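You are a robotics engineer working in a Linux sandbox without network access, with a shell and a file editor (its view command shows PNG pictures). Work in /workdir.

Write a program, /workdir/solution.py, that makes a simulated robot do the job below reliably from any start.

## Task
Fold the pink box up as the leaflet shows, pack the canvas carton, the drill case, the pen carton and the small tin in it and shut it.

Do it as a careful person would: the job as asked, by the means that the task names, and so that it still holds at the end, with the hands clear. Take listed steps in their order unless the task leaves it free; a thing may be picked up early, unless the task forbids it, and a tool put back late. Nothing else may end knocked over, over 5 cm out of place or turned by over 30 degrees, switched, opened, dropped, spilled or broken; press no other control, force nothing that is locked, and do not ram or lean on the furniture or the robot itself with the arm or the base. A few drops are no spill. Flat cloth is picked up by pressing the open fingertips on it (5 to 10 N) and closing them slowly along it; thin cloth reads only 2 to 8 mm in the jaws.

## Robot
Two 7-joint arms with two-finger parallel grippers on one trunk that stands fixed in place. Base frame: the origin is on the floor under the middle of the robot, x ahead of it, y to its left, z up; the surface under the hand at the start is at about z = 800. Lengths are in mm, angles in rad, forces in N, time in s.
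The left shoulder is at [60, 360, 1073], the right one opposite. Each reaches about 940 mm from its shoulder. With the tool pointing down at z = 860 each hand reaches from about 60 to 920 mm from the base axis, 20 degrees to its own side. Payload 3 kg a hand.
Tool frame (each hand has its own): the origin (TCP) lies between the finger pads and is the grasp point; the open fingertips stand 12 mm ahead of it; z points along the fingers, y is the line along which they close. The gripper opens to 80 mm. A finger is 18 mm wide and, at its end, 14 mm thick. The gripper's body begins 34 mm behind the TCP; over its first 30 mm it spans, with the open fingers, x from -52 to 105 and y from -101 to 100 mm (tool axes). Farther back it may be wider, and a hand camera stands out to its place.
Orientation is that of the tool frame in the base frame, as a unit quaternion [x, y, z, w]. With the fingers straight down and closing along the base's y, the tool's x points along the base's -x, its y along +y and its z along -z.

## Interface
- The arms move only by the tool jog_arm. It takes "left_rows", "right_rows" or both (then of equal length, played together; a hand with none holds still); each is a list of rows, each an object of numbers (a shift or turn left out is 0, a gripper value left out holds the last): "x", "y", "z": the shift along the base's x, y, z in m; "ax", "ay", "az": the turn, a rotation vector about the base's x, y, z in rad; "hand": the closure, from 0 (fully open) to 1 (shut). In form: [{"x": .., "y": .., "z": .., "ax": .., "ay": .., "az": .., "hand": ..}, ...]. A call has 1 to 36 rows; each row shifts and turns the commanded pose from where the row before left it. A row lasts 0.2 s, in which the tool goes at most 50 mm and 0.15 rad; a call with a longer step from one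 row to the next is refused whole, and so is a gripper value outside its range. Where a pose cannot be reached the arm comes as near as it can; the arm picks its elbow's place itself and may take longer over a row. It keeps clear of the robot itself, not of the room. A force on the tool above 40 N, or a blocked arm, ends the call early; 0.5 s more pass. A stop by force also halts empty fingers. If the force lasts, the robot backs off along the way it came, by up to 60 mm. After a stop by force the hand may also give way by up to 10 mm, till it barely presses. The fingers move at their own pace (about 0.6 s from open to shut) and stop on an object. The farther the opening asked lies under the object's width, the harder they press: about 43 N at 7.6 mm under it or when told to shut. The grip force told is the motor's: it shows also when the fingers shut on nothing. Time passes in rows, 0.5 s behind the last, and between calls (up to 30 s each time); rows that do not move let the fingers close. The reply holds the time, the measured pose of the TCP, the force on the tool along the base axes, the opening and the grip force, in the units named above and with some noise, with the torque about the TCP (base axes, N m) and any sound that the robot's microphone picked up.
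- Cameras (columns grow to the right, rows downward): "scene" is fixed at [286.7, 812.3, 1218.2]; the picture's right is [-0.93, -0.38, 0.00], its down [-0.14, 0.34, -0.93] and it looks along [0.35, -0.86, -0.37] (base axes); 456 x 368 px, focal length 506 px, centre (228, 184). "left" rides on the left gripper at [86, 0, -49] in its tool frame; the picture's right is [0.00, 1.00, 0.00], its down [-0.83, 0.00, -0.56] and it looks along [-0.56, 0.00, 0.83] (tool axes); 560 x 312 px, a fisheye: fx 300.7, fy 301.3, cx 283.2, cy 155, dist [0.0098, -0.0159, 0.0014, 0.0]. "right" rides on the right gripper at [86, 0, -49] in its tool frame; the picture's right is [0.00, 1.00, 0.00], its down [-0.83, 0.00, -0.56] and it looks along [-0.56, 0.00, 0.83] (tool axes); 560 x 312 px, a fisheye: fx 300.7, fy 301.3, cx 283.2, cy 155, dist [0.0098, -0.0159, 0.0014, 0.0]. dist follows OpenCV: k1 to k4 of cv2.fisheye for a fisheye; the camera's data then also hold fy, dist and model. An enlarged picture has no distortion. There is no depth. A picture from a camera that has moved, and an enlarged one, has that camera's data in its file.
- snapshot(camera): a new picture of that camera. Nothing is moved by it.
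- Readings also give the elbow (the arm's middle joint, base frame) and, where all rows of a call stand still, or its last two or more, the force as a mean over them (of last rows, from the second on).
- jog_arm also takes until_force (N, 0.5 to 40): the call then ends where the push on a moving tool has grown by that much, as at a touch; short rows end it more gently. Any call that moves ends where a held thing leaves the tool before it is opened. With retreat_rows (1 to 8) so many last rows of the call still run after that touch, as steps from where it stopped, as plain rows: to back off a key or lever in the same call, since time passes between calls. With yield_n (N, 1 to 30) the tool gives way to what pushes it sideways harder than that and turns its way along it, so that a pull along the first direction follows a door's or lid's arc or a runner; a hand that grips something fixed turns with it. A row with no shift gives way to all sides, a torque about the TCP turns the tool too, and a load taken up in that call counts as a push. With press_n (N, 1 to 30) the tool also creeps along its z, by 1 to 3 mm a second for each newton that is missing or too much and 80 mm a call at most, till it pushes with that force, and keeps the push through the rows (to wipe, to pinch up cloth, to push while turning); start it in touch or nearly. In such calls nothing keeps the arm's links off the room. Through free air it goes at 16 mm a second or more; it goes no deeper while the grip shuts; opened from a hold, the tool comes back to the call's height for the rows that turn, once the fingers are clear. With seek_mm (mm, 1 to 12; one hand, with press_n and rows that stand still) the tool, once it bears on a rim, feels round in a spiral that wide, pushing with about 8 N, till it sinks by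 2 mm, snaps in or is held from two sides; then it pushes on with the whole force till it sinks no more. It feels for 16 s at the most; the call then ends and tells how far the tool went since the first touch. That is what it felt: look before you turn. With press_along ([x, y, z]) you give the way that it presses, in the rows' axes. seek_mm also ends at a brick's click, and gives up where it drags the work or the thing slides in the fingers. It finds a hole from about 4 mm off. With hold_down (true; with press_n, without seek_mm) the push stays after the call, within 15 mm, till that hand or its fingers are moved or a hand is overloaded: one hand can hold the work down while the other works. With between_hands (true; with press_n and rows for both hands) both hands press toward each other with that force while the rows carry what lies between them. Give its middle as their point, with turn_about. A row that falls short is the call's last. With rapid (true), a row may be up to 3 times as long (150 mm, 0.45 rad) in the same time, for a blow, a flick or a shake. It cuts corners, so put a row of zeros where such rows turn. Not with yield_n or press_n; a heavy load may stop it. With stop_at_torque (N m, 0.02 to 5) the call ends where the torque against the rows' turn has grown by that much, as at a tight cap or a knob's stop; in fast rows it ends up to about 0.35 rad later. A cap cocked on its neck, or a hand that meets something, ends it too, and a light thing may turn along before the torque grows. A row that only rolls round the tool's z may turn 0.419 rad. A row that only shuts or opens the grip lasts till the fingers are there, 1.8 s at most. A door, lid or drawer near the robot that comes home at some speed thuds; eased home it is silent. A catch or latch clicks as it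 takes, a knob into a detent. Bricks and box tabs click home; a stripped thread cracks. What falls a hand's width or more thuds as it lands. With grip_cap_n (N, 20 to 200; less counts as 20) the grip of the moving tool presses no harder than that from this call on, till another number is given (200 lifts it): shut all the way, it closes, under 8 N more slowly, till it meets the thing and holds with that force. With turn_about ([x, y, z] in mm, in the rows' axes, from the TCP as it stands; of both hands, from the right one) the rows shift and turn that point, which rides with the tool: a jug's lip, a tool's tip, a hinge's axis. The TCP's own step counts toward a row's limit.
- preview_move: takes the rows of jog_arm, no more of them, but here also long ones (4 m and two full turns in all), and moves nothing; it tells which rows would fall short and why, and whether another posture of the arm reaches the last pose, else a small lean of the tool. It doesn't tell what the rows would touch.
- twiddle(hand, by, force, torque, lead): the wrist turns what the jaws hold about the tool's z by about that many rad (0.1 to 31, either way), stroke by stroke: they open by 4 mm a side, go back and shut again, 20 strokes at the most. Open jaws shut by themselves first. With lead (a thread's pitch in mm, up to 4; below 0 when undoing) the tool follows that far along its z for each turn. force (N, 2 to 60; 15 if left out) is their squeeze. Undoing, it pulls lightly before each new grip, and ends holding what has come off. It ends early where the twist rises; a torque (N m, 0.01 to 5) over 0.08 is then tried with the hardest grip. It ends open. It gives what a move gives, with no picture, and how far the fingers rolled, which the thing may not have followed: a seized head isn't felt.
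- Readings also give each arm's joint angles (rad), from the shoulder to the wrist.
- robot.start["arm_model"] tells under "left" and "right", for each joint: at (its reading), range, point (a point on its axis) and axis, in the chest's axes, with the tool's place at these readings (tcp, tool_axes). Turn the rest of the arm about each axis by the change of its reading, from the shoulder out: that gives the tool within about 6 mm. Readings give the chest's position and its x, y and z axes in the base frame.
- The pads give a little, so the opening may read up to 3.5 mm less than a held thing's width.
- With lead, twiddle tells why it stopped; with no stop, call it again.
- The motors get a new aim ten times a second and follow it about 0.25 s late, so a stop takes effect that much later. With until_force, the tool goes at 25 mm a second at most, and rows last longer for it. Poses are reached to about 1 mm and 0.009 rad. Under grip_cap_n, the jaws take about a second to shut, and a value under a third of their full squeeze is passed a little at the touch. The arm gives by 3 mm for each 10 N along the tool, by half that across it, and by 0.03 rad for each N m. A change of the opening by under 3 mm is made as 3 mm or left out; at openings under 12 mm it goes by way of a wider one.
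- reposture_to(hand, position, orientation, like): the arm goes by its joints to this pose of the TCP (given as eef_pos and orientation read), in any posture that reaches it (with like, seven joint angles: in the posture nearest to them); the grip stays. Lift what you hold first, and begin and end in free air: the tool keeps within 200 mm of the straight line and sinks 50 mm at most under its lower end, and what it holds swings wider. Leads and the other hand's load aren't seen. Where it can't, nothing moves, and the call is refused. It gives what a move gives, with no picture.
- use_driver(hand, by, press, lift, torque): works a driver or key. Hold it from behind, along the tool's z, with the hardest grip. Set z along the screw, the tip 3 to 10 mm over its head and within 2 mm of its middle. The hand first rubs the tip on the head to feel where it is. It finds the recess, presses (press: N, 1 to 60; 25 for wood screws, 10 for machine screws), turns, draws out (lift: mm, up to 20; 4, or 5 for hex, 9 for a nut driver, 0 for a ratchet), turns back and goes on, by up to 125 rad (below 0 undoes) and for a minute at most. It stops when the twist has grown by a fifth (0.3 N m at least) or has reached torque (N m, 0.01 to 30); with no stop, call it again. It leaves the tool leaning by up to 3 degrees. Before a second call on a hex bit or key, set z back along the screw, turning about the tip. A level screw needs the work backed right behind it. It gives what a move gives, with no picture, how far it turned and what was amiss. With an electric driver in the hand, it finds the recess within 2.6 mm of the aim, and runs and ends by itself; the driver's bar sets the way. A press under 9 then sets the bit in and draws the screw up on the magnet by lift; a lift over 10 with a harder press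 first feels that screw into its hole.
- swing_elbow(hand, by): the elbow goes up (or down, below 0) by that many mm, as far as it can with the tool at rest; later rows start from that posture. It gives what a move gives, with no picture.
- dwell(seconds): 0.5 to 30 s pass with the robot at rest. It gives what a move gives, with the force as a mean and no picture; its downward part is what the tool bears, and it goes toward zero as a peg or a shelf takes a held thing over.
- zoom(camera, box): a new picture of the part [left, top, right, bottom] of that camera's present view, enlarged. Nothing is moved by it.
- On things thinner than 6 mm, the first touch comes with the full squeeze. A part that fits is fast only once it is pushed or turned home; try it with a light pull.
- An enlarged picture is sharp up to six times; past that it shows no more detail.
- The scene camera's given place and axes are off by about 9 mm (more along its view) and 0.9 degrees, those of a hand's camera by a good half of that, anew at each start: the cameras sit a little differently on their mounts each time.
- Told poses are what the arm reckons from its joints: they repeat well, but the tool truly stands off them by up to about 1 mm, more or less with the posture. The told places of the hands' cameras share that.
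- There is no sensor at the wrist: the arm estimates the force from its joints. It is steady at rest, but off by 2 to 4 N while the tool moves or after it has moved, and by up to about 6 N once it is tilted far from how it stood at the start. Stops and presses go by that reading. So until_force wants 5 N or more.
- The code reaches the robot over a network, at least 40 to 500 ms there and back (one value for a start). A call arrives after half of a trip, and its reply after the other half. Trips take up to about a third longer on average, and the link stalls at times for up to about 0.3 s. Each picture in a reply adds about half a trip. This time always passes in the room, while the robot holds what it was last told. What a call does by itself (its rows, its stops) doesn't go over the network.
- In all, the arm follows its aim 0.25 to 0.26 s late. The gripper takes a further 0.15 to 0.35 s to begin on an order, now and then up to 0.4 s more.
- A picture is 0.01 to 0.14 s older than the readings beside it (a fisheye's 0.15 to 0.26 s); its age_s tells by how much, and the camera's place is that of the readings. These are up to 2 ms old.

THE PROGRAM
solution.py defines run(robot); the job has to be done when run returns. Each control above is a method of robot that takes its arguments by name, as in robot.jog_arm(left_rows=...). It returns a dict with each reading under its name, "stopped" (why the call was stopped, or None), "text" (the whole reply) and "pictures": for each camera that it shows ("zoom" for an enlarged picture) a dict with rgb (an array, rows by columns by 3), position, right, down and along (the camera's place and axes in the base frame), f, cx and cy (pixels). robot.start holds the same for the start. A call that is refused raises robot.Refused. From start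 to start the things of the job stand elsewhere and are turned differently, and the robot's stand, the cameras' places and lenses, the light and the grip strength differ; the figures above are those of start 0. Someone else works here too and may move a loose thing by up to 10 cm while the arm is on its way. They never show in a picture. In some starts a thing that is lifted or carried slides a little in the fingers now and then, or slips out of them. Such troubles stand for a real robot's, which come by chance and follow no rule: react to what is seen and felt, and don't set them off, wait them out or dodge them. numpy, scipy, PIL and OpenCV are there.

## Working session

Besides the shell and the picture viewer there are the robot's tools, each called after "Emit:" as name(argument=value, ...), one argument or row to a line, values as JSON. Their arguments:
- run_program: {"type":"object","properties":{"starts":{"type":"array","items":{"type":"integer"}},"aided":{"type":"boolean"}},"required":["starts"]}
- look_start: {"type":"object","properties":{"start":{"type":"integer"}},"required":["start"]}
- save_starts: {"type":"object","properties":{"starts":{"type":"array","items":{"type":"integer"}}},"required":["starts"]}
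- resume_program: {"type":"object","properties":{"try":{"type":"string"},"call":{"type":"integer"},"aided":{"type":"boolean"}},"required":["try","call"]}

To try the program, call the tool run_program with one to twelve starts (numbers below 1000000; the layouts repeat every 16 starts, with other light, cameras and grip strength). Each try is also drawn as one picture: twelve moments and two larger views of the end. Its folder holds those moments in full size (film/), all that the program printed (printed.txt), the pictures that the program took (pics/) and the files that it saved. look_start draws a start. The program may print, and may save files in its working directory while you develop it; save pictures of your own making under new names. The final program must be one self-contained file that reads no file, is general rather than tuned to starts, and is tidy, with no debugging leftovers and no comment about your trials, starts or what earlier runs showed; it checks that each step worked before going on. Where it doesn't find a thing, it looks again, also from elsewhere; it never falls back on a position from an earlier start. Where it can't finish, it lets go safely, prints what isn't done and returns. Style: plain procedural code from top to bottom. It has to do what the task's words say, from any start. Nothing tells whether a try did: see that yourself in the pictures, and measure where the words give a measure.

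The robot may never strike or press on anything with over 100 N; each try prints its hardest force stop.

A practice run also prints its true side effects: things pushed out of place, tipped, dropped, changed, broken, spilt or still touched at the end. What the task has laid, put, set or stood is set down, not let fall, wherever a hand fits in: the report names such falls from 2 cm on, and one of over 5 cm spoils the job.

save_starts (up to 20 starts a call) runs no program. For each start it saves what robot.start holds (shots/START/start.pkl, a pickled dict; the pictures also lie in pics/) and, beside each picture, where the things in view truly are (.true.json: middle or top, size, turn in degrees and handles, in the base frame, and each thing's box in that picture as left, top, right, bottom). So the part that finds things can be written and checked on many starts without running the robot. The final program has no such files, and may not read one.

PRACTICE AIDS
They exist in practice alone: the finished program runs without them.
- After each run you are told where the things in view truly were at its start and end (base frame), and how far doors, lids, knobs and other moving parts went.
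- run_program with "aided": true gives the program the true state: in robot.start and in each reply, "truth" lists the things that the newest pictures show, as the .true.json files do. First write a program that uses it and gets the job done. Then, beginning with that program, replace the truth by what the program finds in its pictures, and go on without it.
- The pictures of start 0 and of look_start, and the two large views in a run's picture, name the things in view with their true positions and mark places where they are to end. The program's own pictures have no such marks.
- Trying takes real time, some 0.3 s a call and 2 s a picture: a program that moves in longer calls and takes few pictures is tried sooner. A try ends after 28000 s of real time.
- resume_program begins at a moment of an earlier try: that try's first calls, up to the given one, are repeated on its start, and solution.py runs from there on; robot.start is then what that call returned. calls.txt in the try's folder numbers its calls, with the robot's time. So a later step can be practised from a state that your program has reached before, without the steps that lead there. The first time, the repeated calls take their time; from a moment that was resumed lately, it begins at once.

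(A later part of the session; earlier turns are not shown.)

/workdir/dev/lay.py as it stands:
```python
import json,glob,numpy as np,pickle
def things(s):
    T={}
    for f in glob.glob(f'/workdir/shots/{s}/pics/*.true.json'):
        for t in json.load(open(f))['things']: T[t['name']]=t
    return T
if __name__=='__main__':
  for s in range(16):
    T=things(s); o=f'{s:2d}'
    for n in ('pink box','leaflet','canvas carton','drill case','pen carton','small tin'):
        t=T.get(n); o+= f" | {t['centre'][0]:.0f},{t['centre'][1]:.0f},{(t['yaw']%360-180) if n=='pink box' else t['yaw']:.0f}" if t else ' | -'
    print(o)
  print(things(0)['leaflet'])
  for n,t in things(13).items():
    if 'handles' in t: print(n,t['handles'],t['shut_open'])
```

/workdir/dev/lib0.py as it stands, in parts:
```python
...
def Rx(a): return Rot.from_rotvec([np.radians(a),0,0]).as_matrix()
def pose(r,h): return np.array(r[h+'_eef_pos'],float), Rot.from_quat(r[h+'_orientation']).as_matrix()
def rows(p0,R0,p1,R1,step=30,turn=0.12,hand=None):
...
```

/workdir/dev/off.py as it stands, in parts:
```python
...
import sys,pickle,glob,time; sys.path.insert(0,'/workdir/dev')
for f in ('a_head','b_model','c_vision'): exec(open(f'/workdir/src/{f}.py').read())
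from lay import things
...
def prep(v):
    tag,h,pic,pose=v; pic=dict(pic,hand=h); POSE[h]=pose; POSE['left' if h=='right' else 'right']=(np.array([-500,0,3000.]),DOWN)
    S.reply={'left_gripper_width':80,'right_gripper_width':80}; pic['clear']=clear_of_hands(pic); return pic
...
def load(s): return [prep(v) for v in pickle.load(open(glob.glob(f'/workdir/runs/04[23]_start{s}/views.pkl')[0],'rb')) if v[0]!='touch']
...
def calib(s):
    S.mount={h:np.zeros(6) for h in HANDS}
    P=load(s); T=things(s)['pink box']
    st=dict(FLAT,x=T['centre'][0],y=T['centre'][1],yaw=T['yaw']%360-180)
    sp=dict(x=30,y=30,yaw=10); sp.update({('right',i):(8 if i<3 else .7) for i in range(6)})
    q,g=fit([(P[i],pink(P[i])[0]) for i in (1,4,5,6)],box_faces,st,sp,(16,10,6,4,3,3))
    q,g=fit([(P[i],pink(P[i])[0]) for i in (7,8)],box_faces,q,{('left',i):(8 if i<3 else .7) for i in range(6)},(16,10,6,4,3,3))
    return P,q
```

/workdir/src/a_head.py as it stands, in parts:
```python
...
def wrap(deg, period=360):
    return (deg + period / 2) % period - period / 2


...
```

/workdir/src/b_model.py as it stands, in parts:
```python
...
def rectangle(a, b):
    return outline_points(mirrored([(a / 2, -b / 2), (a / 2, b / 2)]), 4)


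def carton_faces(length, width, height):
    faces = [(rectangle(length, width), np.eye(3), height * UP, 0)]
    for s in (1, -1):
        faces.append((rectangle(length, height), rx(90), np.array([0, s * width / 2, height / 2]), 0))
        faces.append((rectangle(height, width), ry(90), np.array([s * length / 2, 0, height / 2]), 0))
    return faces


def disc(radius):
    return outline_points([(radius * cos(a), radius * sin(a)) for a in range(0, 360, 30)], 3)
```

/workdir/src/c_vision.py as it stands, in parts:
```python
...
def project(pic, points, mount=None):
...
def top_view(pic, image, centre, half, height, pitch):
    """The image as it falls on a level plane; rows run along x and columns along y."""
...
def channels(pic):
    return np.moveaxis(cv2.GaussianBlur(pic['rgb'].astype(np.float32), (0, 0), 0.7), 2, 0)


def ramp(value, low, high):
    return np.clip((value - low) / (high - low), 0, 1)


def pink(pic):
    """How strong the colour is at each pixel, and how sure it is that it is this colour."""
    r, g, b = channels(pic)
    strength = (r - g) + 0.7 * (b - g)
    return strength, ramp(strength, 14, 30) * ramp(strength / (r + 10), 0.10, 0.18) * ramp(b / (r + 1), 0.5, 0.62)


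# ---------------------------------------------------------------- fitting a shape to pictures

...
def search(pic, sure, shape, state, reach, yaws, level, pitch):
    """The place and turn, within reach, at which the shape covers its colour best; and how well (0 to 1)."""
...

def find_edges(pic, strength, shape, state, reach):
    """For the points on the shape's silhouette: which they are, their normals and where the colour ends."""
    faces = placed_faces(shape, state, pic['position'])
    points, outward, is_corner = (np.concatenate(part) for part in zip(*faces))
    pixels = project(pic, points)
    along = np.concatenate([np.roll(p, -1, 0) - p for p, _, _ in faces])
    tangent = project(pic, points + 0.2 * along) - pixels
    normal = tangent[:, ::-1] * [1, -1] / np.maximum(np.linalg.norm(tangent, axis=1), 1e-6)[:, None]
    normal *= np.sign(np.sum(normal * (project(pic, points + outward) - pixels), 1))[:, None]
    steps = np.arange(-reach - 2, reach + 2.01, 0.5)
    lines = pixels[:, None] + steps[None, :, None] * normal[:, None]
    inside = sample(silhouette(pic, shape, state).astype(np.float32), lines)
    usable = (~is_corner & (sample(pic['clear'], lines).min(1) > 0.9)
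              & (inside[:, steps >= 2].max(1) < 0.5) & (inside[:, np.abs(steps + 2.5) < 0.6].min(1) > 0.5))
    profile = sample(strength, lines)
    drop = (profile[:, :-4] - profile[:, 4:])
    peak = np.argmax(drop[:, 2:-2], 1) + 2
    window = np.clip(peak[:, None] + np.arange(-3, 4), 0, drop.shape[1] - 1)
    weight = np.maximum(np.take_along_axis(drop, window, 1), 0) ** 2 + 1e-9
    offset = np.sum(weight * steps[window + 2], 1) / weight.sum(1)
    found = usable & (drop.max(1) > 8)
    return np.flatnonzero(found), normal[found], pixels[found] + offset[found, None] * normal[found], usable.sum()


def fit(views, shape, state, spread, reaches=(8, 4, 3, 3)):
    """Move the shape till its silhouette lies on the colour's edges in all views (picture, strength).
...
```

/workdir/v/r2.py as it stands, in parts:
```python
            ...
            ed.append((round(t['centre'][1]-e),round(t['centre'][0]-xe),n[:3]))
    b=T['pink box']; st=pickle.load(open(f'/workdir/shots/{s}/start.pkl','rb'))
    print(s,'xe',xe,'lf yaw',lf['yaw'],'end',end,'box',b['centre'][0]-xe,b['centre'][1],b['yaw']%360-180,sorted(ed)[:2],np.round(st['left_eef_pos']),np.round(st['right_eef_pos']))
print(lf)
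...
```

View /workdir/v/a.png

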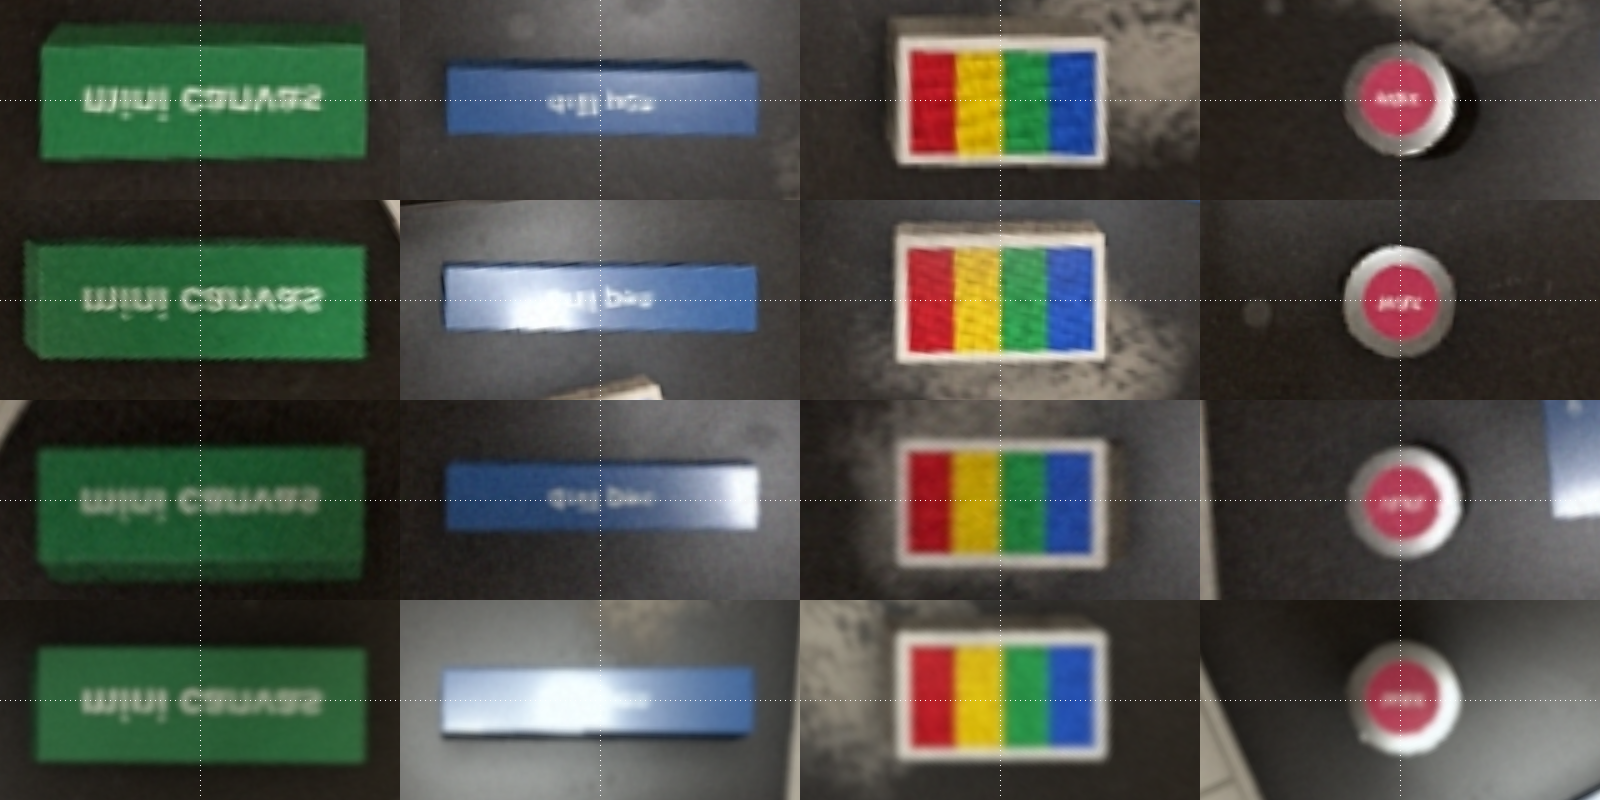

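View /workdir/v/b.png

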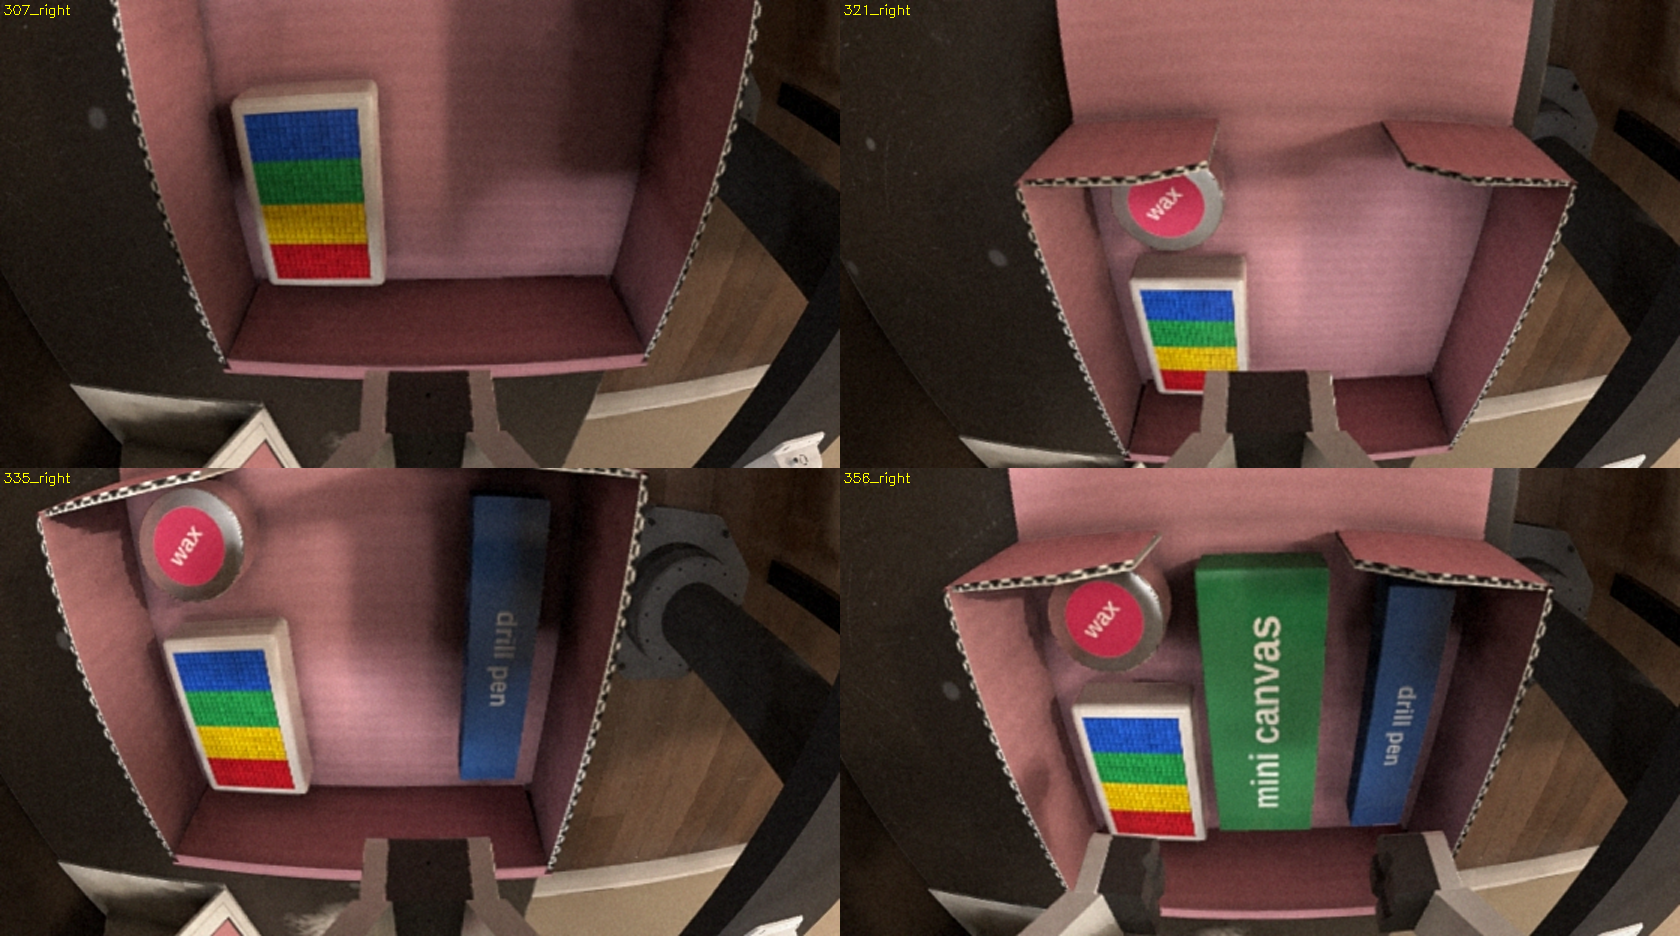

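```bash
cd /workdir; python - <<'E'
s=open('src/c_vision.py').read()
old=s[s.index("def pink(pic):"):s.index("# ---------------------------------------------------------------- fitting")]
new='''def closed(sure):
    """Print and specks on a coloured face count as that colour."""
    return cv2.morphologyEx(sure, cv2.MORPH_CLOSE, np.ones((5, 5), np.uint8))


def pink(pic):
    """Like each colour below: how strong it is at each pixel, and how sure it is to be there (0 to 1)."""
    r, g, b = channels(pic)
    strength = (r - g) + 0.7 * (b - g)
    return strength, ramp(strength, 14, 30) * ramp(strength / (r + 10), 0.10, 0.18) * ramp(b / (r + 1), 0.45, 0.58)


def green(pic):
    r, g, b = channels(pic)
    strength = g - np.maximum(r, b)
    return strength, closed(ramp(strength / (g + 15), 0.04, 0.14))


def blue(pic):
    r, g, b = channels(pic)
    glare = ramp(b, 190, 225) * ramp(b - r, -6, 0)
    return b - 0.8 * r, closed(np.maximum(ramp((b - np.maximum(r, 0.9 * g)) / (b + 15), 0.12, 0.22), glare))


def yellow(pic):
    r, g, b = channels(pic)
    strength = np.minimum(r, g) - b
    return strength, ramp(strength / (r + 30), 0.25, 0.4)


def rainbow(pic):
    rgb = channels(pic)
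    strength = 100 * (rgb.max(0) - rgb.min(0)) / (rgb.max(0) + 20)
    return strength, closed(ramp(strength, 28, 42))


def crimson(pic):
    r, g, b = channels(pic)
    strength = 100 * (r - g) / (r + 25)
    return strength, closed(ramp(strength, 38, 50) * ramp((b - g) / (np.abs(r - g) + 1), 0.0, 0.1))


def paper(pic):
    r, g, b = channels(pic)
    return r, ramp(r, 70, 100) * ramp(g / (r + 1), 0.3, 0.4) * (1 - closed(pink(pic)[1]) * 0.5)


'''
s=s.replace(old,new)
s=s.replace("""def find_edges(""","""def find_edges(""")
open('src/c_vision.py','w').write(s)
s=open('src/b_model.py').read()
s+='''
def level_face(outline, height):
    return [(outline, np.eye(3), height * UP, 0)]


def leaflet_faces(state):
    """The lower part of the leaflet's sloping front; its place is the middle of the front foot."""
    return [(rectangle(100, 420), ry(-70), 50 * np.array([cos(70), 0, sin(70)]), 0)]


'''
open('src/b_model.py','w').write(s)
E
cat > src/d_find.py <<'E'

# ---------------------------------------------------------------- finding things in a picture

ITEMS = {
    'drill case': SimpleNamespace(length=85, width=52, height=20, colour=rainbow,
                                  faces=level_face(rectangle(74, 41.5), 20)),
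    'small tin': SimpleNamespace(length=45, width=45, height=19, colour=crimson,
                                 faces=level_face(disc(15.2), 19)),
    'pen carton': SimpleNamespace(length=125, width=26, height=18, colour=blue,
                                  faces=carton_faces(125, 26, 18)),
    'canvas carton': SimpleNamespace(length=130, width=45, height=20, colour=green,
                                     faces=carton_faces(130, 45, 20)),
}


def find_item(pic, name, near, reach, z=0.):
    """Place and turn of a thing that lies z over the table within reach of a point, or None."""
    item = ITEMS[name]
    state = dict(x=near[0], y=near[1], yaw=0., z=z)
    yaws = np.arange(0, 180, 6) if item.length > item.width else [0.]
    if name == 'drill case':
        stripe = level_face(rectangle(18, 41.5), item.height)
        state, score = search(pic, yellow(pic)[1], lambda _: stripe, state, reach, yaws, item.height, 2)
        if score < 0.45:
            return None
        reach, yaws = (16, 16), state['yaw'] + np.arange(-12, 13, 4)
    strength, sure = item.colour(pic)
    state, score = search(pic, sure, lambda _: item.faces, state, reach, yaws, item.height, 2)
    if score < 0.55:
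        return None
    state, _ = fit([(pic, strength)], lambda _: item.faces, state, dict(x=2, y=2, yaw=3), (4, 3, 3))
    return dict(state, score=score)


def find_table_edge(pics, near):
    """The table's front edge as (x at near's y, slope): the light line that stays put between views."""
    ridges, counts = 0, 0
    for pic in pics:
        grey = np.log(channels(pic).mean(0) + 12)
        free = pic['clear'] * (cv2.dilate(pink(pic)[1], np.ones((7, 7), np.uint8)) < 0.3)
        top, xs, ys = top_view(pic, grey, (near[0] - 190, near[1]), (160, 450), S.table, 2)
        seen = top_view(pic, free.astype(np.float32), (near[0] - 190, near[1]), (160, 450), S.table, 2)[0]
        seen = cv2.erode(seen, np.ones((9, 1), np.uint8), borderValue=0) > 0.9
        top = cv2.blur(top, (9, 1))
        ridge = np.clip(top - np.roll(top, 3, 0), 0, 0.3) + np.clip(top - np.roll(top, -3, 0), -0.05, 0.15)
        ridges, counts = ridges + ridge * seen, counts + seen
    best = (-np.inf, None, None)
    for slope in np.arange(-0.08, 0.081, 0.004):
        rows = np.clip(np.arange(len(xs))[:, None] + np.round(slope * (ys - near[1]) / 2).astype(int), 0, len(xs) - 1)
        score = np.take_along_axis(ridges, rows, 0).sum(1) / (np.take_along_axis(counts, rows, 0).sum(1) + 150)
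        if score.max() > best[0]:
            best = score.max(), xs[np.argmax(score)], slope
    return best


def find_leaflet(pic, edge):
    state = dict(x=edge + 220, y=100., yaw=0.)
    return search(pic, paper(pic)[1], leaflet_faces, state, (90, 220), np.arange(-12, 13, 2), 0, 4)

E
sed -i "s/('a_head','b_model','c_vision')/('a_head','b_model','c_vision','d_find')/" dev/off.py
cat > v/t4.py <<'E'
import sys; sys.path.insert(0,'dev')
from off import *
def rep(pic,T,near,reach):
    o=''
    for n in ITEMS:
        r=find_item(pic,n,near,reach); t=T[n]
        u,v=project(pic,t['centre'])[0]; vis=10<u<550 and 10<v<300 and pic['clear'][int(v),int(u)]>0
        o+=f" | {n[:3]}{'' if vis else '(hid)'} "+('-' if r is None else f"{r['x']-t['centre'][0]:.1f},{r['y']-t['centre'][1]:.1f},{wrap(r['yaw']-t['yaw'],180)*(n!='small tin'):.1f} s{r['score']:.2f}")
    return o
for s in (4,2,8,11):
    P,q=calib(s); T=things(s); L=T['leaflet']
    e=find_table_edge([P[1],P[2]],(q['x'],q['y'])); print(s,'edge',np.array(e),[np.array(find_table_edge([P[i]],(q['x'],q['y']))) for i in (0,1,2,8)],L['centre'][0]-315)
    foot=np.array(L['centre'][:2]+[0])+rz(L['yaw']+90)@[-96.5,0,0]
    for i in (0,2,8):
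        st,sc=find_leaflet(P[i],e[1]); print('   leaflet',i,st['x']-foot[0],st['y']-foot[1],st['yaw']-L['yaw']-90,round(sc,2))
    for i in (0,2,7,8):
        t=time.time(); print('  ',i,rep(P[i],T,(e[1]+110,100),(130,330)),round(time.time()-t,1))
S.mount={h:np.zeros(6) for h in HANDS}
for s in range(16):
    r=pickle.load(open(f'shots/{s}/start.pkl','rb')); T=things(s); c=T['pink box']['centre']
    Q={h:prep(('s',h,r['pictures'][h],(np.array(r[h+'_eef_pos']),Rotation.from_quat(r[h+'_orientation']).as_matrix()))) for h in HANDS}
    print(s,np.array(find_table_edge([Q['right']],c)),T['leaflet']['centre'][0]-315 if 'leaflet' in T else None,rep(Q['left'],T,(c[0]-60,100),(160,330)))
E
python v/t4.py
```

```text
4 edge [  0.31 581.01   0.  ] [array([  0.21, 583.01,  -0.01]), array([  0.27, 581.01,   0.  ]), array([  0.22, 579.01,   0.01]), array([  0.19, 577.01,   0.01])] 579.0
   leaflet 0 95.5142644496143 6.0 -6.0 0.38
   leaflet 2 95.5142644496143 -34.0 12.0 0.4
   leaflet 8 7.514264449614302 -26.0 0.0 0.35
   0  | dri(hid) - | sma 1.2,-1.5,0.0 s0.75 | pen 1.0,-1.3,0.5 s0.91 | can 1.3,-1.7,-0.4 s0.88 0.1
   2  | dri 3.0,-0.1,-0.6 s0.84 | sma 3.1,-0.3,0.0 s0.72 | pen 2.9,0.1,0.3 s0.93 | can 3.8,0.9,-0.3 s0.81 0.1
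   7  | dri 1.2,-0.2,-0.1 s0.90 | sma 1.4,0.0,0.0 s0.76 | pen 4.2,4.2,0.3 s0.88 | can 1.3,-0.9,-0.4 s0.65 0.2
   8  | dri 1.1,-0.8,0.4 s0.85 | sma 1.4,-1.1,0.0 s0.73 | pen 2.8,1.0,0.4 s0.83 | can 1.1,-1.2,-0.3 s0.89 0.2
2 edge [  0.3 480.3   0. ] [array([  0.25, 478.3 ,   0.  ]), array([  0.25, 480.3 ,   0.  ]), array([  0.23, 480.3 ,   0.  ]), array([  0.21, 478.3 ,   0.01])] 460.0
   leaflet 0 113.74406157276121 61.36780143179135 -2.0 0.48
   leaflet 2 1.7440615727612112 13.36780143179135 0.0 0.5
   leaflet 8 1.7440615727612112 13.36780143179135 0.0 0.37
   0  | dri -0.8,-0.5,-0.7 s0.88 | sma -0.0,-0.3,0.0 s0.71 | pen 2.8,-4.1,0.1 s0.89 | can 2.0,-0.4,0.1 s0.78 0.1
   2  | dri 0.3,-0.0,-0.6 s0.90 | sma 0.6,0.6,0.0 s0.84 | pen -0.0,-0.2,0.1 s0.86 | can 1.2,2.2,0.3 s0.68 0.1
   7  | dri(hid) -0.1,1.0,-0.7 s0.62 | sma(hid) - | pen(hid) - | can(hid) - 0.1
   8  | dri -0.2,-0.1,-0.5 s0.90 | sma 0.3,0.8,0.0 s0.78 | pen -0.2,-0.6,0.2 s0.79 | can 0.3,1.8,0.2 s0.90 0.1
8 edge [  0.29 528.75   0.  ] [array([  0.24, 528.75,   0.  ]), array([  0.25, 528.75,   0.  ]), array([  0.23, 530.75,   0.  ]), array([  0.19, 526.75,   0.01])] 516.0
   leaflet 0 105.88005153510574 14.410529175149009 -5.0 0.38
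   leaflet 2 1.8800515351057356 -1.5894708248509914 1.0 0.48
   leaflet 8 65.88005153510574 -41.58947082485099 -5.0 0.36
   0  | dri -0.4,-0.7,0.0 s0.86 | sma -0.4,-1.3,-0.0 s0.68 | pen 4.4,-1.2,0.3 s0.88 | can 0.1,-1.5,-0.3 s0.77 0.1
   2  | dri 0.3,-1.3,0.3 s0.89 | sma -0.4,-1.2,-0.0 s0.81 | pen -0.3,-0.9,0.2 s0.89 | can 0.2,-0.7,-0.1 s0.73 0.1
   7  | dri -1.2,-0.4,0.2 s0.90 | sma -1.4,0.0,-0.0 s0.81 | pen(hid) - | can(hid) - 0.1
   8  | dri -0.6,-0.9,0.4 s0.89 | sma -0.2,-1.1,-0.0 s0.65 | pen -0.2,-0.3,0.1 s0.79 | can -0.7,-1.1,-0.2 s0.74 0.1
11 edge [  0.32 478.76   0.  ] [array([  0.24, 476.76,   0.01]), array([  0.3 , 478.76,   0.  ]), array([  0.26, 476.76,   0.  ]), array([  0.13, 474.76,   0.01])] 473.0
   leaflet 0 -0.7370987303127094 3.0 0.0 0.46
   leaflet 2 3.2629012696872906 3.0 0.0 0.53
   leaflet 8 -0.7370987303127094 3.0 0.0 0.49
   0  | dri -2.1,0.9,0.5 s0.84 | sma -1.6,0.3,-0.0 s0.66 | pen 2.1,-3.9,-0.0 s0.89 | can -1.5,0.1,0.4 s0.90 0.1
   2  | dri -2.0,-0.5,-0.1 s0.89 | sma -1.9,-0.3,-0.0 s0.78 | pen 0.8,0.8,-0.1 s0.89 | can -1.4,0.2,0.2 s0.84 0.1
   7  | dri -1.5,1.0,-0.0 s0.90 | sma(hid) - | pen(hid) - | can(hid) - 0.1
   8  | dri -1.7,0.0,-0.1 s0.88 | sma -1.1,0.9,-0.0 s0.59 | pen -2.3,-1.3,-0.1 s0.83 | can -1.9,0.2,0.3 s0.87 0.1
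0 [  0.27 531.     0.  ] 528.0  | dri -2.4,2.4,0.2 s0.81 | sma -5.2,0.1,-0.0 s0.73 | pen -2.3,-7.2,-0.5 s0.84 | can -3.6,-4.2,-0.3 s0.83
1 [  0.21 480.     0.  ] 479.0  | dri -3.3,-2.6,-0.1 s0.89 | sma(hid) - | pen(hid) - | can -2.1,-1.5,0.1 s0.81
2 [  0.06 520.    -0.02] 460.0  | dri -3.0,-5.2,-0.4 s0.88 | sma - | pen(hid) - | can -2.7,-5.3,0.1 s0.56
3 [  0.05 551.    -0.08] 464.0  | dri -6.1,7.3,-0.4 s0.85 | sma -5.2,3.8,-0.0 s0.69 | pen - | can -7.1,1.5,0.5 s0.84
4 [  0.27 584.     0.  ] 579.0  | dri -3.9,-3.9,-0.6 s0.88 | sma -3.1,-2.3,0.0 s0.77 | pen -2.3,-4.1,0.0 s0.92 | can -2.7,-6.3,-0.7 s0.86
5 [  0.03 602.    -0.03] 479.0  | dri 2.5,2.8,-1.4 s0.72 | sma(hid) - | pen(hid) - | can(hid) -
6 [  0.27 487.     0.01] 479.0  | dri 7.9,-3.0,-0.5 s0.90 | sma 9.1,-2.3,-0.0 s0.81 | pen 7.3,3.1,-0.2 s0.73 | can 10.8,2.7,-0.5 s0.83
7 [  0.06 593.     0.02] 485.0  | dri(hid) - | sma 9.9,5.5,-0.0 s0.72 | pen(hid) - | can 9.2,4.1,-0.4 s0.86
8 [  0.23 522.    -0.  ] 516.0  | dri 6.4,-1.9,-0.2 s0.88 | sma - | pen(hid) - | can 8.5,-6.3,-0.3 s0.78
9 [  0.28 526.     0.  ] 529.0  | dri -1.6,-0.2,0.3 s0.90 | sma -0.7,-1.2,-0.0 s0.83 | pen -0.9,0.2,-0.0 s0.91 | can 4.5,4.2,-0.8 s0.77
10 [  0.27 473.    -0.01] 461.0  | dri 6.2,8.7,0.9 s0.68 | sma(hid) - | pen(hid) - | can(hid) -
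11 [  0.25 477.    -0.01] 473.0  | dri 12.6,2.3,0.4 s0.90 | sma 10.3,5.4,-0.0 s0.65 | pen 13.0,3.0,0.6 s0.84 | can 7.8,3.9,1.3 s0.84
12 [  0.28 482.     0.  ] None  | dri 7.0,-7.0,0.3 s0.86 | sma 6.5,-5.4,-0.0 s0.72 | pen 5.3,-4.6,0.2 s0.91 | can 7.2,-5.2,0.5 s0.85
13 [  0.15 528.     0.  ] None  | dri 1.1,2.6,0.2 s0.86 | sma 0.6,0.4,0.0 s0.79 | pen 2.0,-0.6,0.2 s0.90 | can 1.7,-1.8,-0.0 s0.88
14 [  0.28 486.     0.01] 479.0  | dri(hid) -0.3,0.1,-0.2 s0.59 | sma(hid) - | pen 4.9,0.5,0.9 s0.82 | can 0.2,1.8,-0.1 s0.94
15 [  0.25 485.    -0.  ] 479.0  | dri -6.9,0.9,-0.5 s0.90 | sma -5.7,2.0,-0.0 s0.69 | pen(hid) - | can -5.3,4.8,-0.6 s0.94
```

```bash
cd /workdir; python - <<'E'
s=open('src/c_vision.py').read()
old=s[s.index("def paper(pic):"):s.index("# ---------------------------------------------------------------- fitting")]
s=s.replace(old,"")
open('src/c_vision.py','w').write(s)
s=open('src/b_model.py').read()
s=s[:s.index("def leaflet_faces")]
open('src/b_model.py','w').write(s)
s=open('src/d_find.py').read()
s=s[:s.index("def find_leaflet")]+'''def find_leaflet(pic, edge):
    """The x of the standing leaflet's front foot and the y of its right end, or None."""
    grey = channels(pic).mean(0)
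    light = (grey > max(70, 0.55 * np.percentile(grey, 98))) & (pink(pic)[1] < 0.5)
    top, xs, ys = top_view(pic, light * pic['clear'], (edge + 230, 80), (110, 340), S.table, 2)
    top = cv2.morphologyEx((top > 0.5).astype(np.uint8), cv2.MORPH_OPEN, np.ones((3, 3), np.uint8))
    _, labels, stats, _ = cv2.connectedComponentsWithStats(top)
    if len(stats) < 2 or stats[1:, cv2.CC_STAT_WIDTH].max() < 100:
        return None
    sheet = labels == 1 + np.argmax(stats[1:, cv2.CC_STAT_WIDTH])
    foot = np.median(xs[np.argmax(sheet, 0)][sheet.any(0)])
    return foot, ys[sheet[(xs > foot - 4) & (xs < foot + 30)].any(0)].min()

'''
s=s.replace("faces=carton_faces(125, 26, 18))","faces=level_face(rectangle(125, 26), 18))")
open('src/d_find.py','w').write(s)
s=open('v/t4.py').read()
s=s.replace("""st,sc=find_leaflet(P[i],e[1]); print('   leaflet',i,st['x']-foot[0],st['y']-foot[1],st['yaw']-L['yaw']-90,round(sc,2))""","""print('   leaflet',i,np.array(find_leaflet(P[i],e[1])),foot[0],(foot+rz(L['yaw']+90)@[0,-210,0])[:2])""")
s=s[:s.index("S.mount={h")]
open('v/t4.py','w').write(s)
E
python v/t4.py | sed 's/| dri.*| pen/pen/'; sed -i 's/faces=carton_faces(130, 45, 20))/faces=level_face(rectangle(130, 45), 20))/' src/d_find.py; python v/t4.py | grep can | sed 's/| dri.*| can/can/'
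```

```text
4 edge [  0.31 581.01   0.  ] [array([  0.21, 583.01,  -0.01]), array([  0.27, 581.01,   0.  ]), array([  0.22, 579.01,   0.01]), array([  0.19, 577.01,   0.01])] 579.0
   leaflet 0 [803.01  56.  ] 797.5 [ 797.5 -120. ]
   leaflet 2 [ 805.01 -126.  ] 797.5 [ 797.5 -120. ]
   leaflet 8 [803.01 -24.  ] 797.5 [ 797.5 -120. ]
   0  pen 0.6,-0.8,0.4 s0.58 | can 1.3,-1.7,-0.4 s0.88 0.1
   2  pen 2.5,-0.1,0.2 s0.59 | can 3.8,0.9,-0.3 s0.81 0.2
   7  pen 0.8,-0.7,0.5 s0.68 | can 1.3,-0.9,-0.4 s0.65 0.2
   8  pen 0.6,-0.7,0.4 s0.86 | can 1.1,-1.2,-0.3 s0.89 0.2
2 edge [  0.3 480.3   0. ] [array([  0.25, 478.3 ,   0.  ]), array([  0.25, 480.3 ,   0.  ]), array([  0.23, 480.3 ,   0.  ]), array([  0.21, 478.3 ,   0.01])] 460.0
   leaflet 0 [682.3 -20. ] 678.5587851926573 [685.89  -7.24]
   leaflet 2 [684.3  -6. ] 678.5587851926573 [685.89  -7.24]
   leaflet 8 [682.3 -16. ] 678.5587851926573 [685.89  -7.24]
   0  pen -1.3,-0.1,-0.0 s0.66 | can 2.0,-0.4,0.1 s0.78 0.1
   2  pen -0.3,-0.4,0.2 s0.73 | can 1.2,2.2,0.3 s0.68 0.1
   7  pen(hid) - | can(hid) - 0.1
   8  pen -0.8,-0.2,0.1 s0.89 | can 0.3,1.8,0.2 s0.90 0.1
8 edge [  0.29 528.75   0.  ] [array([  0.24, 528.75,   0.  ]), array([  0.25, 528.75,   0.  ]), array([  0.23, 530.75,   0.  ]), array([  0.19, 526.75,   0.01])] 516.0
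   leaflet 0 [730.75  58.  ] 734.8672116341465 [ 753.17 -111.61]
   leaflet 2 [ 742.75 -112.  ] 734.8672116341465 [ 753.17 -111.61]
   leaflet 8 [734.75 -34.  ] 734.8672116341465 [ 753.17 -111.61]
   0  pen -0.8,-0.7,0.1 s0.59 | can 0.1,-1.5,-0.3 s0.77 0.1
   2  pen -0.5,-1.9,0.1 s0.60 | can 0.2,-0.7,-0.1 s0.73 0.1
   7  pen(hid) - | can(hid) - 0.1
   8  pen -1.3,-0.8,0.2 s0.82 | can -0.7,-1.1,-0.2 s0.74 0.1
11 edge [  0.32 478.76   0.  ] [array([  0.24, 476.76,   0.01]), array([  0.3 , 478.76,   0.  ]), array([  0.26, 476.76,   0.  ]), array([  0.13, 474.76,   0.01])] 473.0
   leaflet 0 [ 694.76 -116.  ] 691.5 [691.5 -93. ]
   leaflet 2 [694.76 -96.  ] 691.5 [691.5 -93. ]
   leaflet 8 [ 692.76 -114.  ] 691.5 [691.5 -93. ]
   0  pen -1.7,0.9,0.1 s0.63 | can -1.5,0.1,0.4 s0.90 0.1
   2  pen -1.7,-1.2,-0.1 s0.74 | can -1.4,0.2,0.2 s0.84 0.1
   7  pen(hid) - | can(hid) - 0.1
   8  pen -1.1,0.1,0.1 s0.82 | can -1.9,0.2,0.3 s0.87 0.1
   0  can 1.2,-1.6,-0.3 s0.68 0.1
   2  can -14.8,-8.2,0.2 s0.64 0.1
   7  can -6.1,-13.3,0.0 s0.57 0.1
   8  can 1.0,-1.2,-0.3 s0.72 0.2
   0  can -0.7,0.5,0.1 s0.76 0.1
   2  can -12.4,-6.0,0.3 s0.63 0.1
   7  can(hid) - 0.1
   8  can -1.0,-0.6,0.1 s0.80 0.1
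   0  can 0.7,-5.3,-0.1 s0.67 0.1
   2  can 0.2,-0.5,-0.0 s0.63 0.1
   7  can(hid) - 0.1
   8  can -0.7,-1.1,-0.0 s0.70 0.1
   0  can -1.7,0.2,0.3 s0.67 0.1
   2  can -7.1,-7.4,0.2 s0.63 0.1
   7  can(hid) - 0.1
   8  can -1.5,-1.5,0.3 s0.86 0.1
```

```bash
cd /workdir; cat runs/*/log.txt | grep -oE "(stopped|fell|row [0-9]+|rows? .*short|heard).*" | sed -E 's/[0-9]+(\.[0-9]+)?/N/g' | cut -c1-170 | sort | uniq -c | sort -rn | head -20; head -c 700 runs/040_start13/calls.txt; echo; tail -3 runs/040_start13/calls.txt | cut -c1-200; cat runs/040_start13/log.txt | cut -c1-150 | grep -v "^J"
```

```text
     25 stopped in row N (right hand): the force on the tool passed its limit at N N (the readings are from after the
     16 stopped in row N (right hand): the force on the tool changed by as much as was asked; the commanded pose now l
     13 row N (row N: joint N at its end (N is at the shoul
      6 stopped in row N (right hand): the force on the tool passed its limit at N N (the readings are from after th
      4 stopped in row N (right hand): the force on the tool changed by as much as was asked; the commanded pose now 
      4 row N (row N: joint N at its end (N is at the shoul stops so far: N
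      3 row N (row N: the arm would meet the other arm; sho
      3 row N (row N: the arm is stretched; short by N 
      3 row N (row N: joint N, N at its end (N is at the sho
      1 stopped in row N (right hand): the held thing left the tool; the commanded pose is now the measured one
      1 stopped in row N (right hand): the arm was blocked; the commanded pose is now the measured one
      1 stopped in row N (left hand): the held thing left the tool; the commanded pose is now the measured one
      1 stopped in row N (left hand): the force on the tool passed its limit at N N (the readings are from after the
      1 stopped in row N (left hand): the force on the tool changed by as much as was asked; the commanded pose now li
      1 row N (row N: the arm would meet the robot's body;
      1 row N (row N: the arm would meet the other arm; s
      1 row N (row N: the arm is stretched; short by N mm stops so far: N, the hardest at N N stopped in row N (right hand): the force on the tool passed its limit at N N (the re
      1 heard: click, click'] N [-N, N, N]
      1 heard: click, click
1 2.3 s jog_arm
2 4.4 s jog_arm
3 5.8 s jog_arm
4 7.8 s jog_arm
5 9.2 s jog_arm
6 9.4 s zoom
7 11.1 s jog_arm
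8 12.4 s jog_arm
9 14.4 s jog_arm
10 15.8 s jog_arm
11 16.1 s zoom
12 17.5 s jog_arm
13 18.9 s jog_arm
14 20.9 s jog_arm
15 22.2 s jog_arm
16 22.7 s zoom
17 24.2 s jog_arm
18 25.6 s jog_arm
19 27.6 s jog_arm
20 29.0 s jog_arm
21 29.2 s zoom
22 30.6 s jog_arm
23 31.9 s jog_arm
24 33.3 s jog_arm
25 34.6 s jog_arm
26 34.9 s zoom
27 36.2 s jog_arm
28 40.6 s jog_arm
29 42.0 s jog_arm
30 43.3 s jog_arm
31 44.5 s jog_arm
32 44.8 s zoom
33 48.3 s jog_arm
34 48.5 s zoom
35 50.8 s jog_arm
36 52.0 s jog_arm
37 53.8 s jog_arm
38 54.1 s zoom
39 54.5 s zoom
40 58.2 s jog_arm
41 59.8 s jog_arm
42 6
360 554.6 s zoom
361 555.0 s snapshot
362 555.4 s snapshot
 l [ 0.2 99.1 66.3] err [ 0.2 -0.1 -0.1] 0.3 F [0.3 2.9 1.8] w 61.2 r [  -0.7 -318.4   32.6] err [-0.7 -0.4  0.3] 0.1 F [-1.4  2.5  1.3] w 44.3
 l [ 0.6 99.2 60.6] err [ 0.6 -0.   4.2] 0.5 F [-0.4  3.7 10.9] w 61.1
 r [ -0.4 -70.5 244. ] err [-0.5 -0.4  0.6] 0.3 F [-1.9  0.8  4.3] w 2.8
back wall=80 lid=10 lid flap=44 left lid wing=95 right lid wing=94 box [ 1.1 -3.   2. ] tilt 0
 r [  -0.2 -245.4  175. ] err [-0.3 -1.3  1.1] 0.3 F [ 0.1 -1.2  4.1] w 2.8
lid=2 lid flap=64 left lid wing=95 right lid wing=94 box [ 1.1 -2.   1. ] tilt 0
 r [   0.6 -330.3  240.8] err [ 0.6 -0.3  0.8] 0.4 F [-1.7  3.8  1.4] w 60.2
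back wall=27 lid=-0 lid flap=64 box [ 1.1 -3.   1. ] tilt 0
 r [   0.6 -298.7   53.7] err [ 0.6 -0.2  0.1] 0.2 F [-0.7  2.   1.8] w 0.0
back wall=27 lid=-1 lid flap=64 left lid wing=95 right lid wing=94 box [ 2.1 -3.9  1. ] tilt 0
 r [   0.1 -219.5  169.9] err [ 0.  -0.4  0.1] 0.2 F [-0.1  0.8  3.1] w 0.0
back wall=54 lid=3 lid flap=64 left lid wing=95 right lid wing=94 box [ 2.1 -3.9  1. ] tilt 0
 r [   0.2 -134.7  176.1] err [ 0.2 -0.6  0. ] 0.3 F [-1.6 -0.5  2.1] w 79.4
back wall=86 lid=9 lid flap=64 left lid wing=95 right lid wing=94 box [ 9.2 -5.7  1. ] tilt 0
 r [  0.6 -69.9  89.1] err [ 0.6 -0.2  0.1] 0.7 F [-1.7  2.1  4.8] w 79.7
back wall=90 lid=56 lid flap=64 left lid wing=95 right lid wing=94 box [10.2 -6.6  1. ] tilt 0
 r [  0.2 -67.3  81.6] err [ 0.1 -1.9  0.7] 0.2 F [-3.3 -1.7  1.3] w 79.7
back wall=90 lid=55 lid flap=64 left lid wing=95 right lid wing=94 box [10.1 -1.6  1. ] tilt 0
 l [  0.2 169.3  76.5] err [0.2 0.1 0.1] 0.4 F [0.4 3.1 2.5] w 61.2
 r [  1.  -58.9  76.4] err [ 0.9 -0.3  1. ] 0.2 F [-2.   1.4  3.9] w 79.6
back wall=90 lid=67 lid flap=64 right lid wing=94 box [10.9  3.4  1. ] tilt 0
 l [  1.3 104.3 103.8] err [1.3 0.  0.2] 0.4 F [1.5 3.  2.1] w 41.2
 l [ 0.4 92.8 95.4] err [0.4 0.2 0.4] 0.4 F [0.5 4.7 2.8] w 41.2
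back wall=89 lid=69 lid flap=89 right lid wing=94 box [10.9  3.4  1. ] tilt 0
 l [ 0.6 80.8 92.1] err [0.6 0.7 0.2] 0.4 F [0.7 5.6 1.3] w 41.2
back wall=86 lid=73 lid flap=109 right lid wing=94 box [10.9  2.4  1. ] tilt 0
 l [ 0.3 83.8 71.3] err [ 0.3  0.5 -0.5] 0.4 F [1.2 4.9 2.9] w 41.2 r [  1.1 -56.3  71.7] err [ 1.  -1.7  1.1] 0.4 F [-1.5 -1.8  3.7] w 79.4
back wall=87 lid=80 lid flap=110 right lid wing=94 box [12.   1.4  1. ] tilt 0
 l [ -0.3 174.4 132.4] err [-0.3 -0.4 -0.2] 0.3 F [0.5 2.6 1. ] w 41.2
back wall=87 lid=80 lid flap=93 left lid wing=94 right lid wing=94 box [10.9  2.4  1. ] tilt 0
 r [  0.6 -50.5  63.4] err [ 0.6 -0.1  0.1] 0.1 F [-3.3  1.3  5.3] w 79.6
back wall=88 lid=92 lid flap=88 left lid wing=94 right lid wing=94 box [10.9  2.4  1. ] tilt 0 []
 r [  0.6 -49.6  62. ] err [ 0.6 -0.3  1.3] 0.5 F [-1.4  0.7  7.2] w 79.4
back wall=88 lid=94 lid flap=86 left lid wing=94 right lid wing=94 box [10.9  2.4  1. ] tilt 0 []
 r [  0.1 -52.7  68.3] err [ 0.  -0.4 -0.4] 0.4 F [-0.7  2.2  3. ] w 79.6
back wall=88 lid=94 left lid wing=94 right lid wing=94 box [10.9  2.4  1. ] tilt 0
 r [  0.  -52.4  83.6] err [-0.1 -0.1 -0.1] 0.4 F [-2.   2.   2.4] w 79.6
back wall=88 lid=94 left lid wing=94 right lid wing=94 box [10.9  2.4  1. ] tilt 0
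 r [  1.3 -62.2 234.7] err [0.8 0.1 1. ] 0.4 F [0.3 1.7 3.6] w 79.6
back wall=88 lid=94 lid flap=85 right lid wing=94 box [10.9  2.4  1. ] tilt 0
back wall=88 lid=94 lid flap=85 right lid wing=94 box [10.9  2.4  1. ] tilt 0
```

```bash
cd /workdir; grep -rhoE "(stopped in row|fell short|short).{0,330}" runs/*/printed.txt runs/*/log.txt | sed -E 's/[0-9]+(\.[0-9]+)?/N/g' | awk 'length>115' | sort | uniq -c | sort -rn | head -12 | cut -c1-420; grep -v '^#' runs/032_start13/log.txt | cut -c1-130 | grep '@'; python - <<'E'
import pickle
r=pickle.load(open('/workdir/shots/0/start.pkl','rb')); print(r['text'][:300]); print(r['arm_model']['right'].keys())
E
```

```text
      3 stopped in row N (right hand): the force on the tool changed by as much as was asked; the commanded pose now lies on the row's line, as far along as the tool got stopped in row N (right hand): the force on the tool changed by as much as was asked; the commanded pose now lies on the row's line, as far along as the tool got
      1 stopped in row N (right hand): the force on the tool changed by as much as was asked; the commanded pose now lies on the row's line, as far along as the tool got
      1 stopped in row N (left hand): the force on the tool changed by as much as was asked; the commanded pose now lies on the row's line, as far along as the tool got stopped in row N (left hand): the force on the tool changed by as much as was asked; the commanded pose now lies on the row's line, as far along as the tool got
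      1 short by N mm stops so far: N, the hardest at N N stopped in row N (right hand): the force on the tool passed its limit at N N (the readings are from after the
@ clamp 28.0 2.3 [723.0, -269.0, 802.0]
@ top 123.0 [722.0, -268.0, 802.0] 0
@ rest 63.8 [1. 1.] 0.0
@ clamp 28.5 2.3 [725.0, -268.0, 802.0]
@ top 123.4 [724.0, -269.0, 802.0] 0
@ rest 63.7 [ 0. -3.] -1.0
@ slid [-1. -1.] -0.0 [624.0, -271.0, 802.0] -25.0
@ clamp 27.9 2.3 [625.0, -270.0, 802.0]
@ top 123.9 [623.0, -270.0, 803.0] 1
@ rest 64.1 [-1.  1.] -0.0
@ slid [0. 0.] -1.0 [631.0, -270.0, 801.0] -1.0
@ set 63.6
@ 130 133.0 [3. 0.] 0.0
@ flat 172.0 [-5. -1.] 0.0
@ rest 94.8 [-4.  2.] -2.0
@ set 63.4
@ 130 131.2 [3. 0.] 0.0
@ flat 172.0 [6. 0.] 0.0
@ rest 94.3 [2. 2.] 2.0
@ placed drill case [49.6 23.9 13. ] -91.0 0 [1. 0.] 0.0
@ placed small tin [ 51.  -56.1  12. ] -137.0 0 [1. 0.] 0.0
@ placed pen carton [-62.9  -5.1  12. ] 89.0 0 [0. 0.] 0.0
@ placed canvas carton [-6.8 -9.1 13. ] -90.0 0 [0. 0.] 0.0
time_s: 0.0
left_eef_pos: [544.5, 214.4, 1043.1]
left_orientation: [0.0, 1.0, 0.0, 0.0]
left_wrist_force: [0.0, 0.0, 0.0]
left_torque: [0.0, 0.0, 0.0]
left_gripper_width: 80.0
left_gripper_force: 0.1
left_joint angles: [0.19, -0.093, 0.099, 2.253, 0.01, 0.981, 0.283]
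left_elbow: [109.9, 342.1, 1395.
dict_keys(['at', 'range', 'point', 'axis', 'slides', 'tcp', 'tool_axes'])
```

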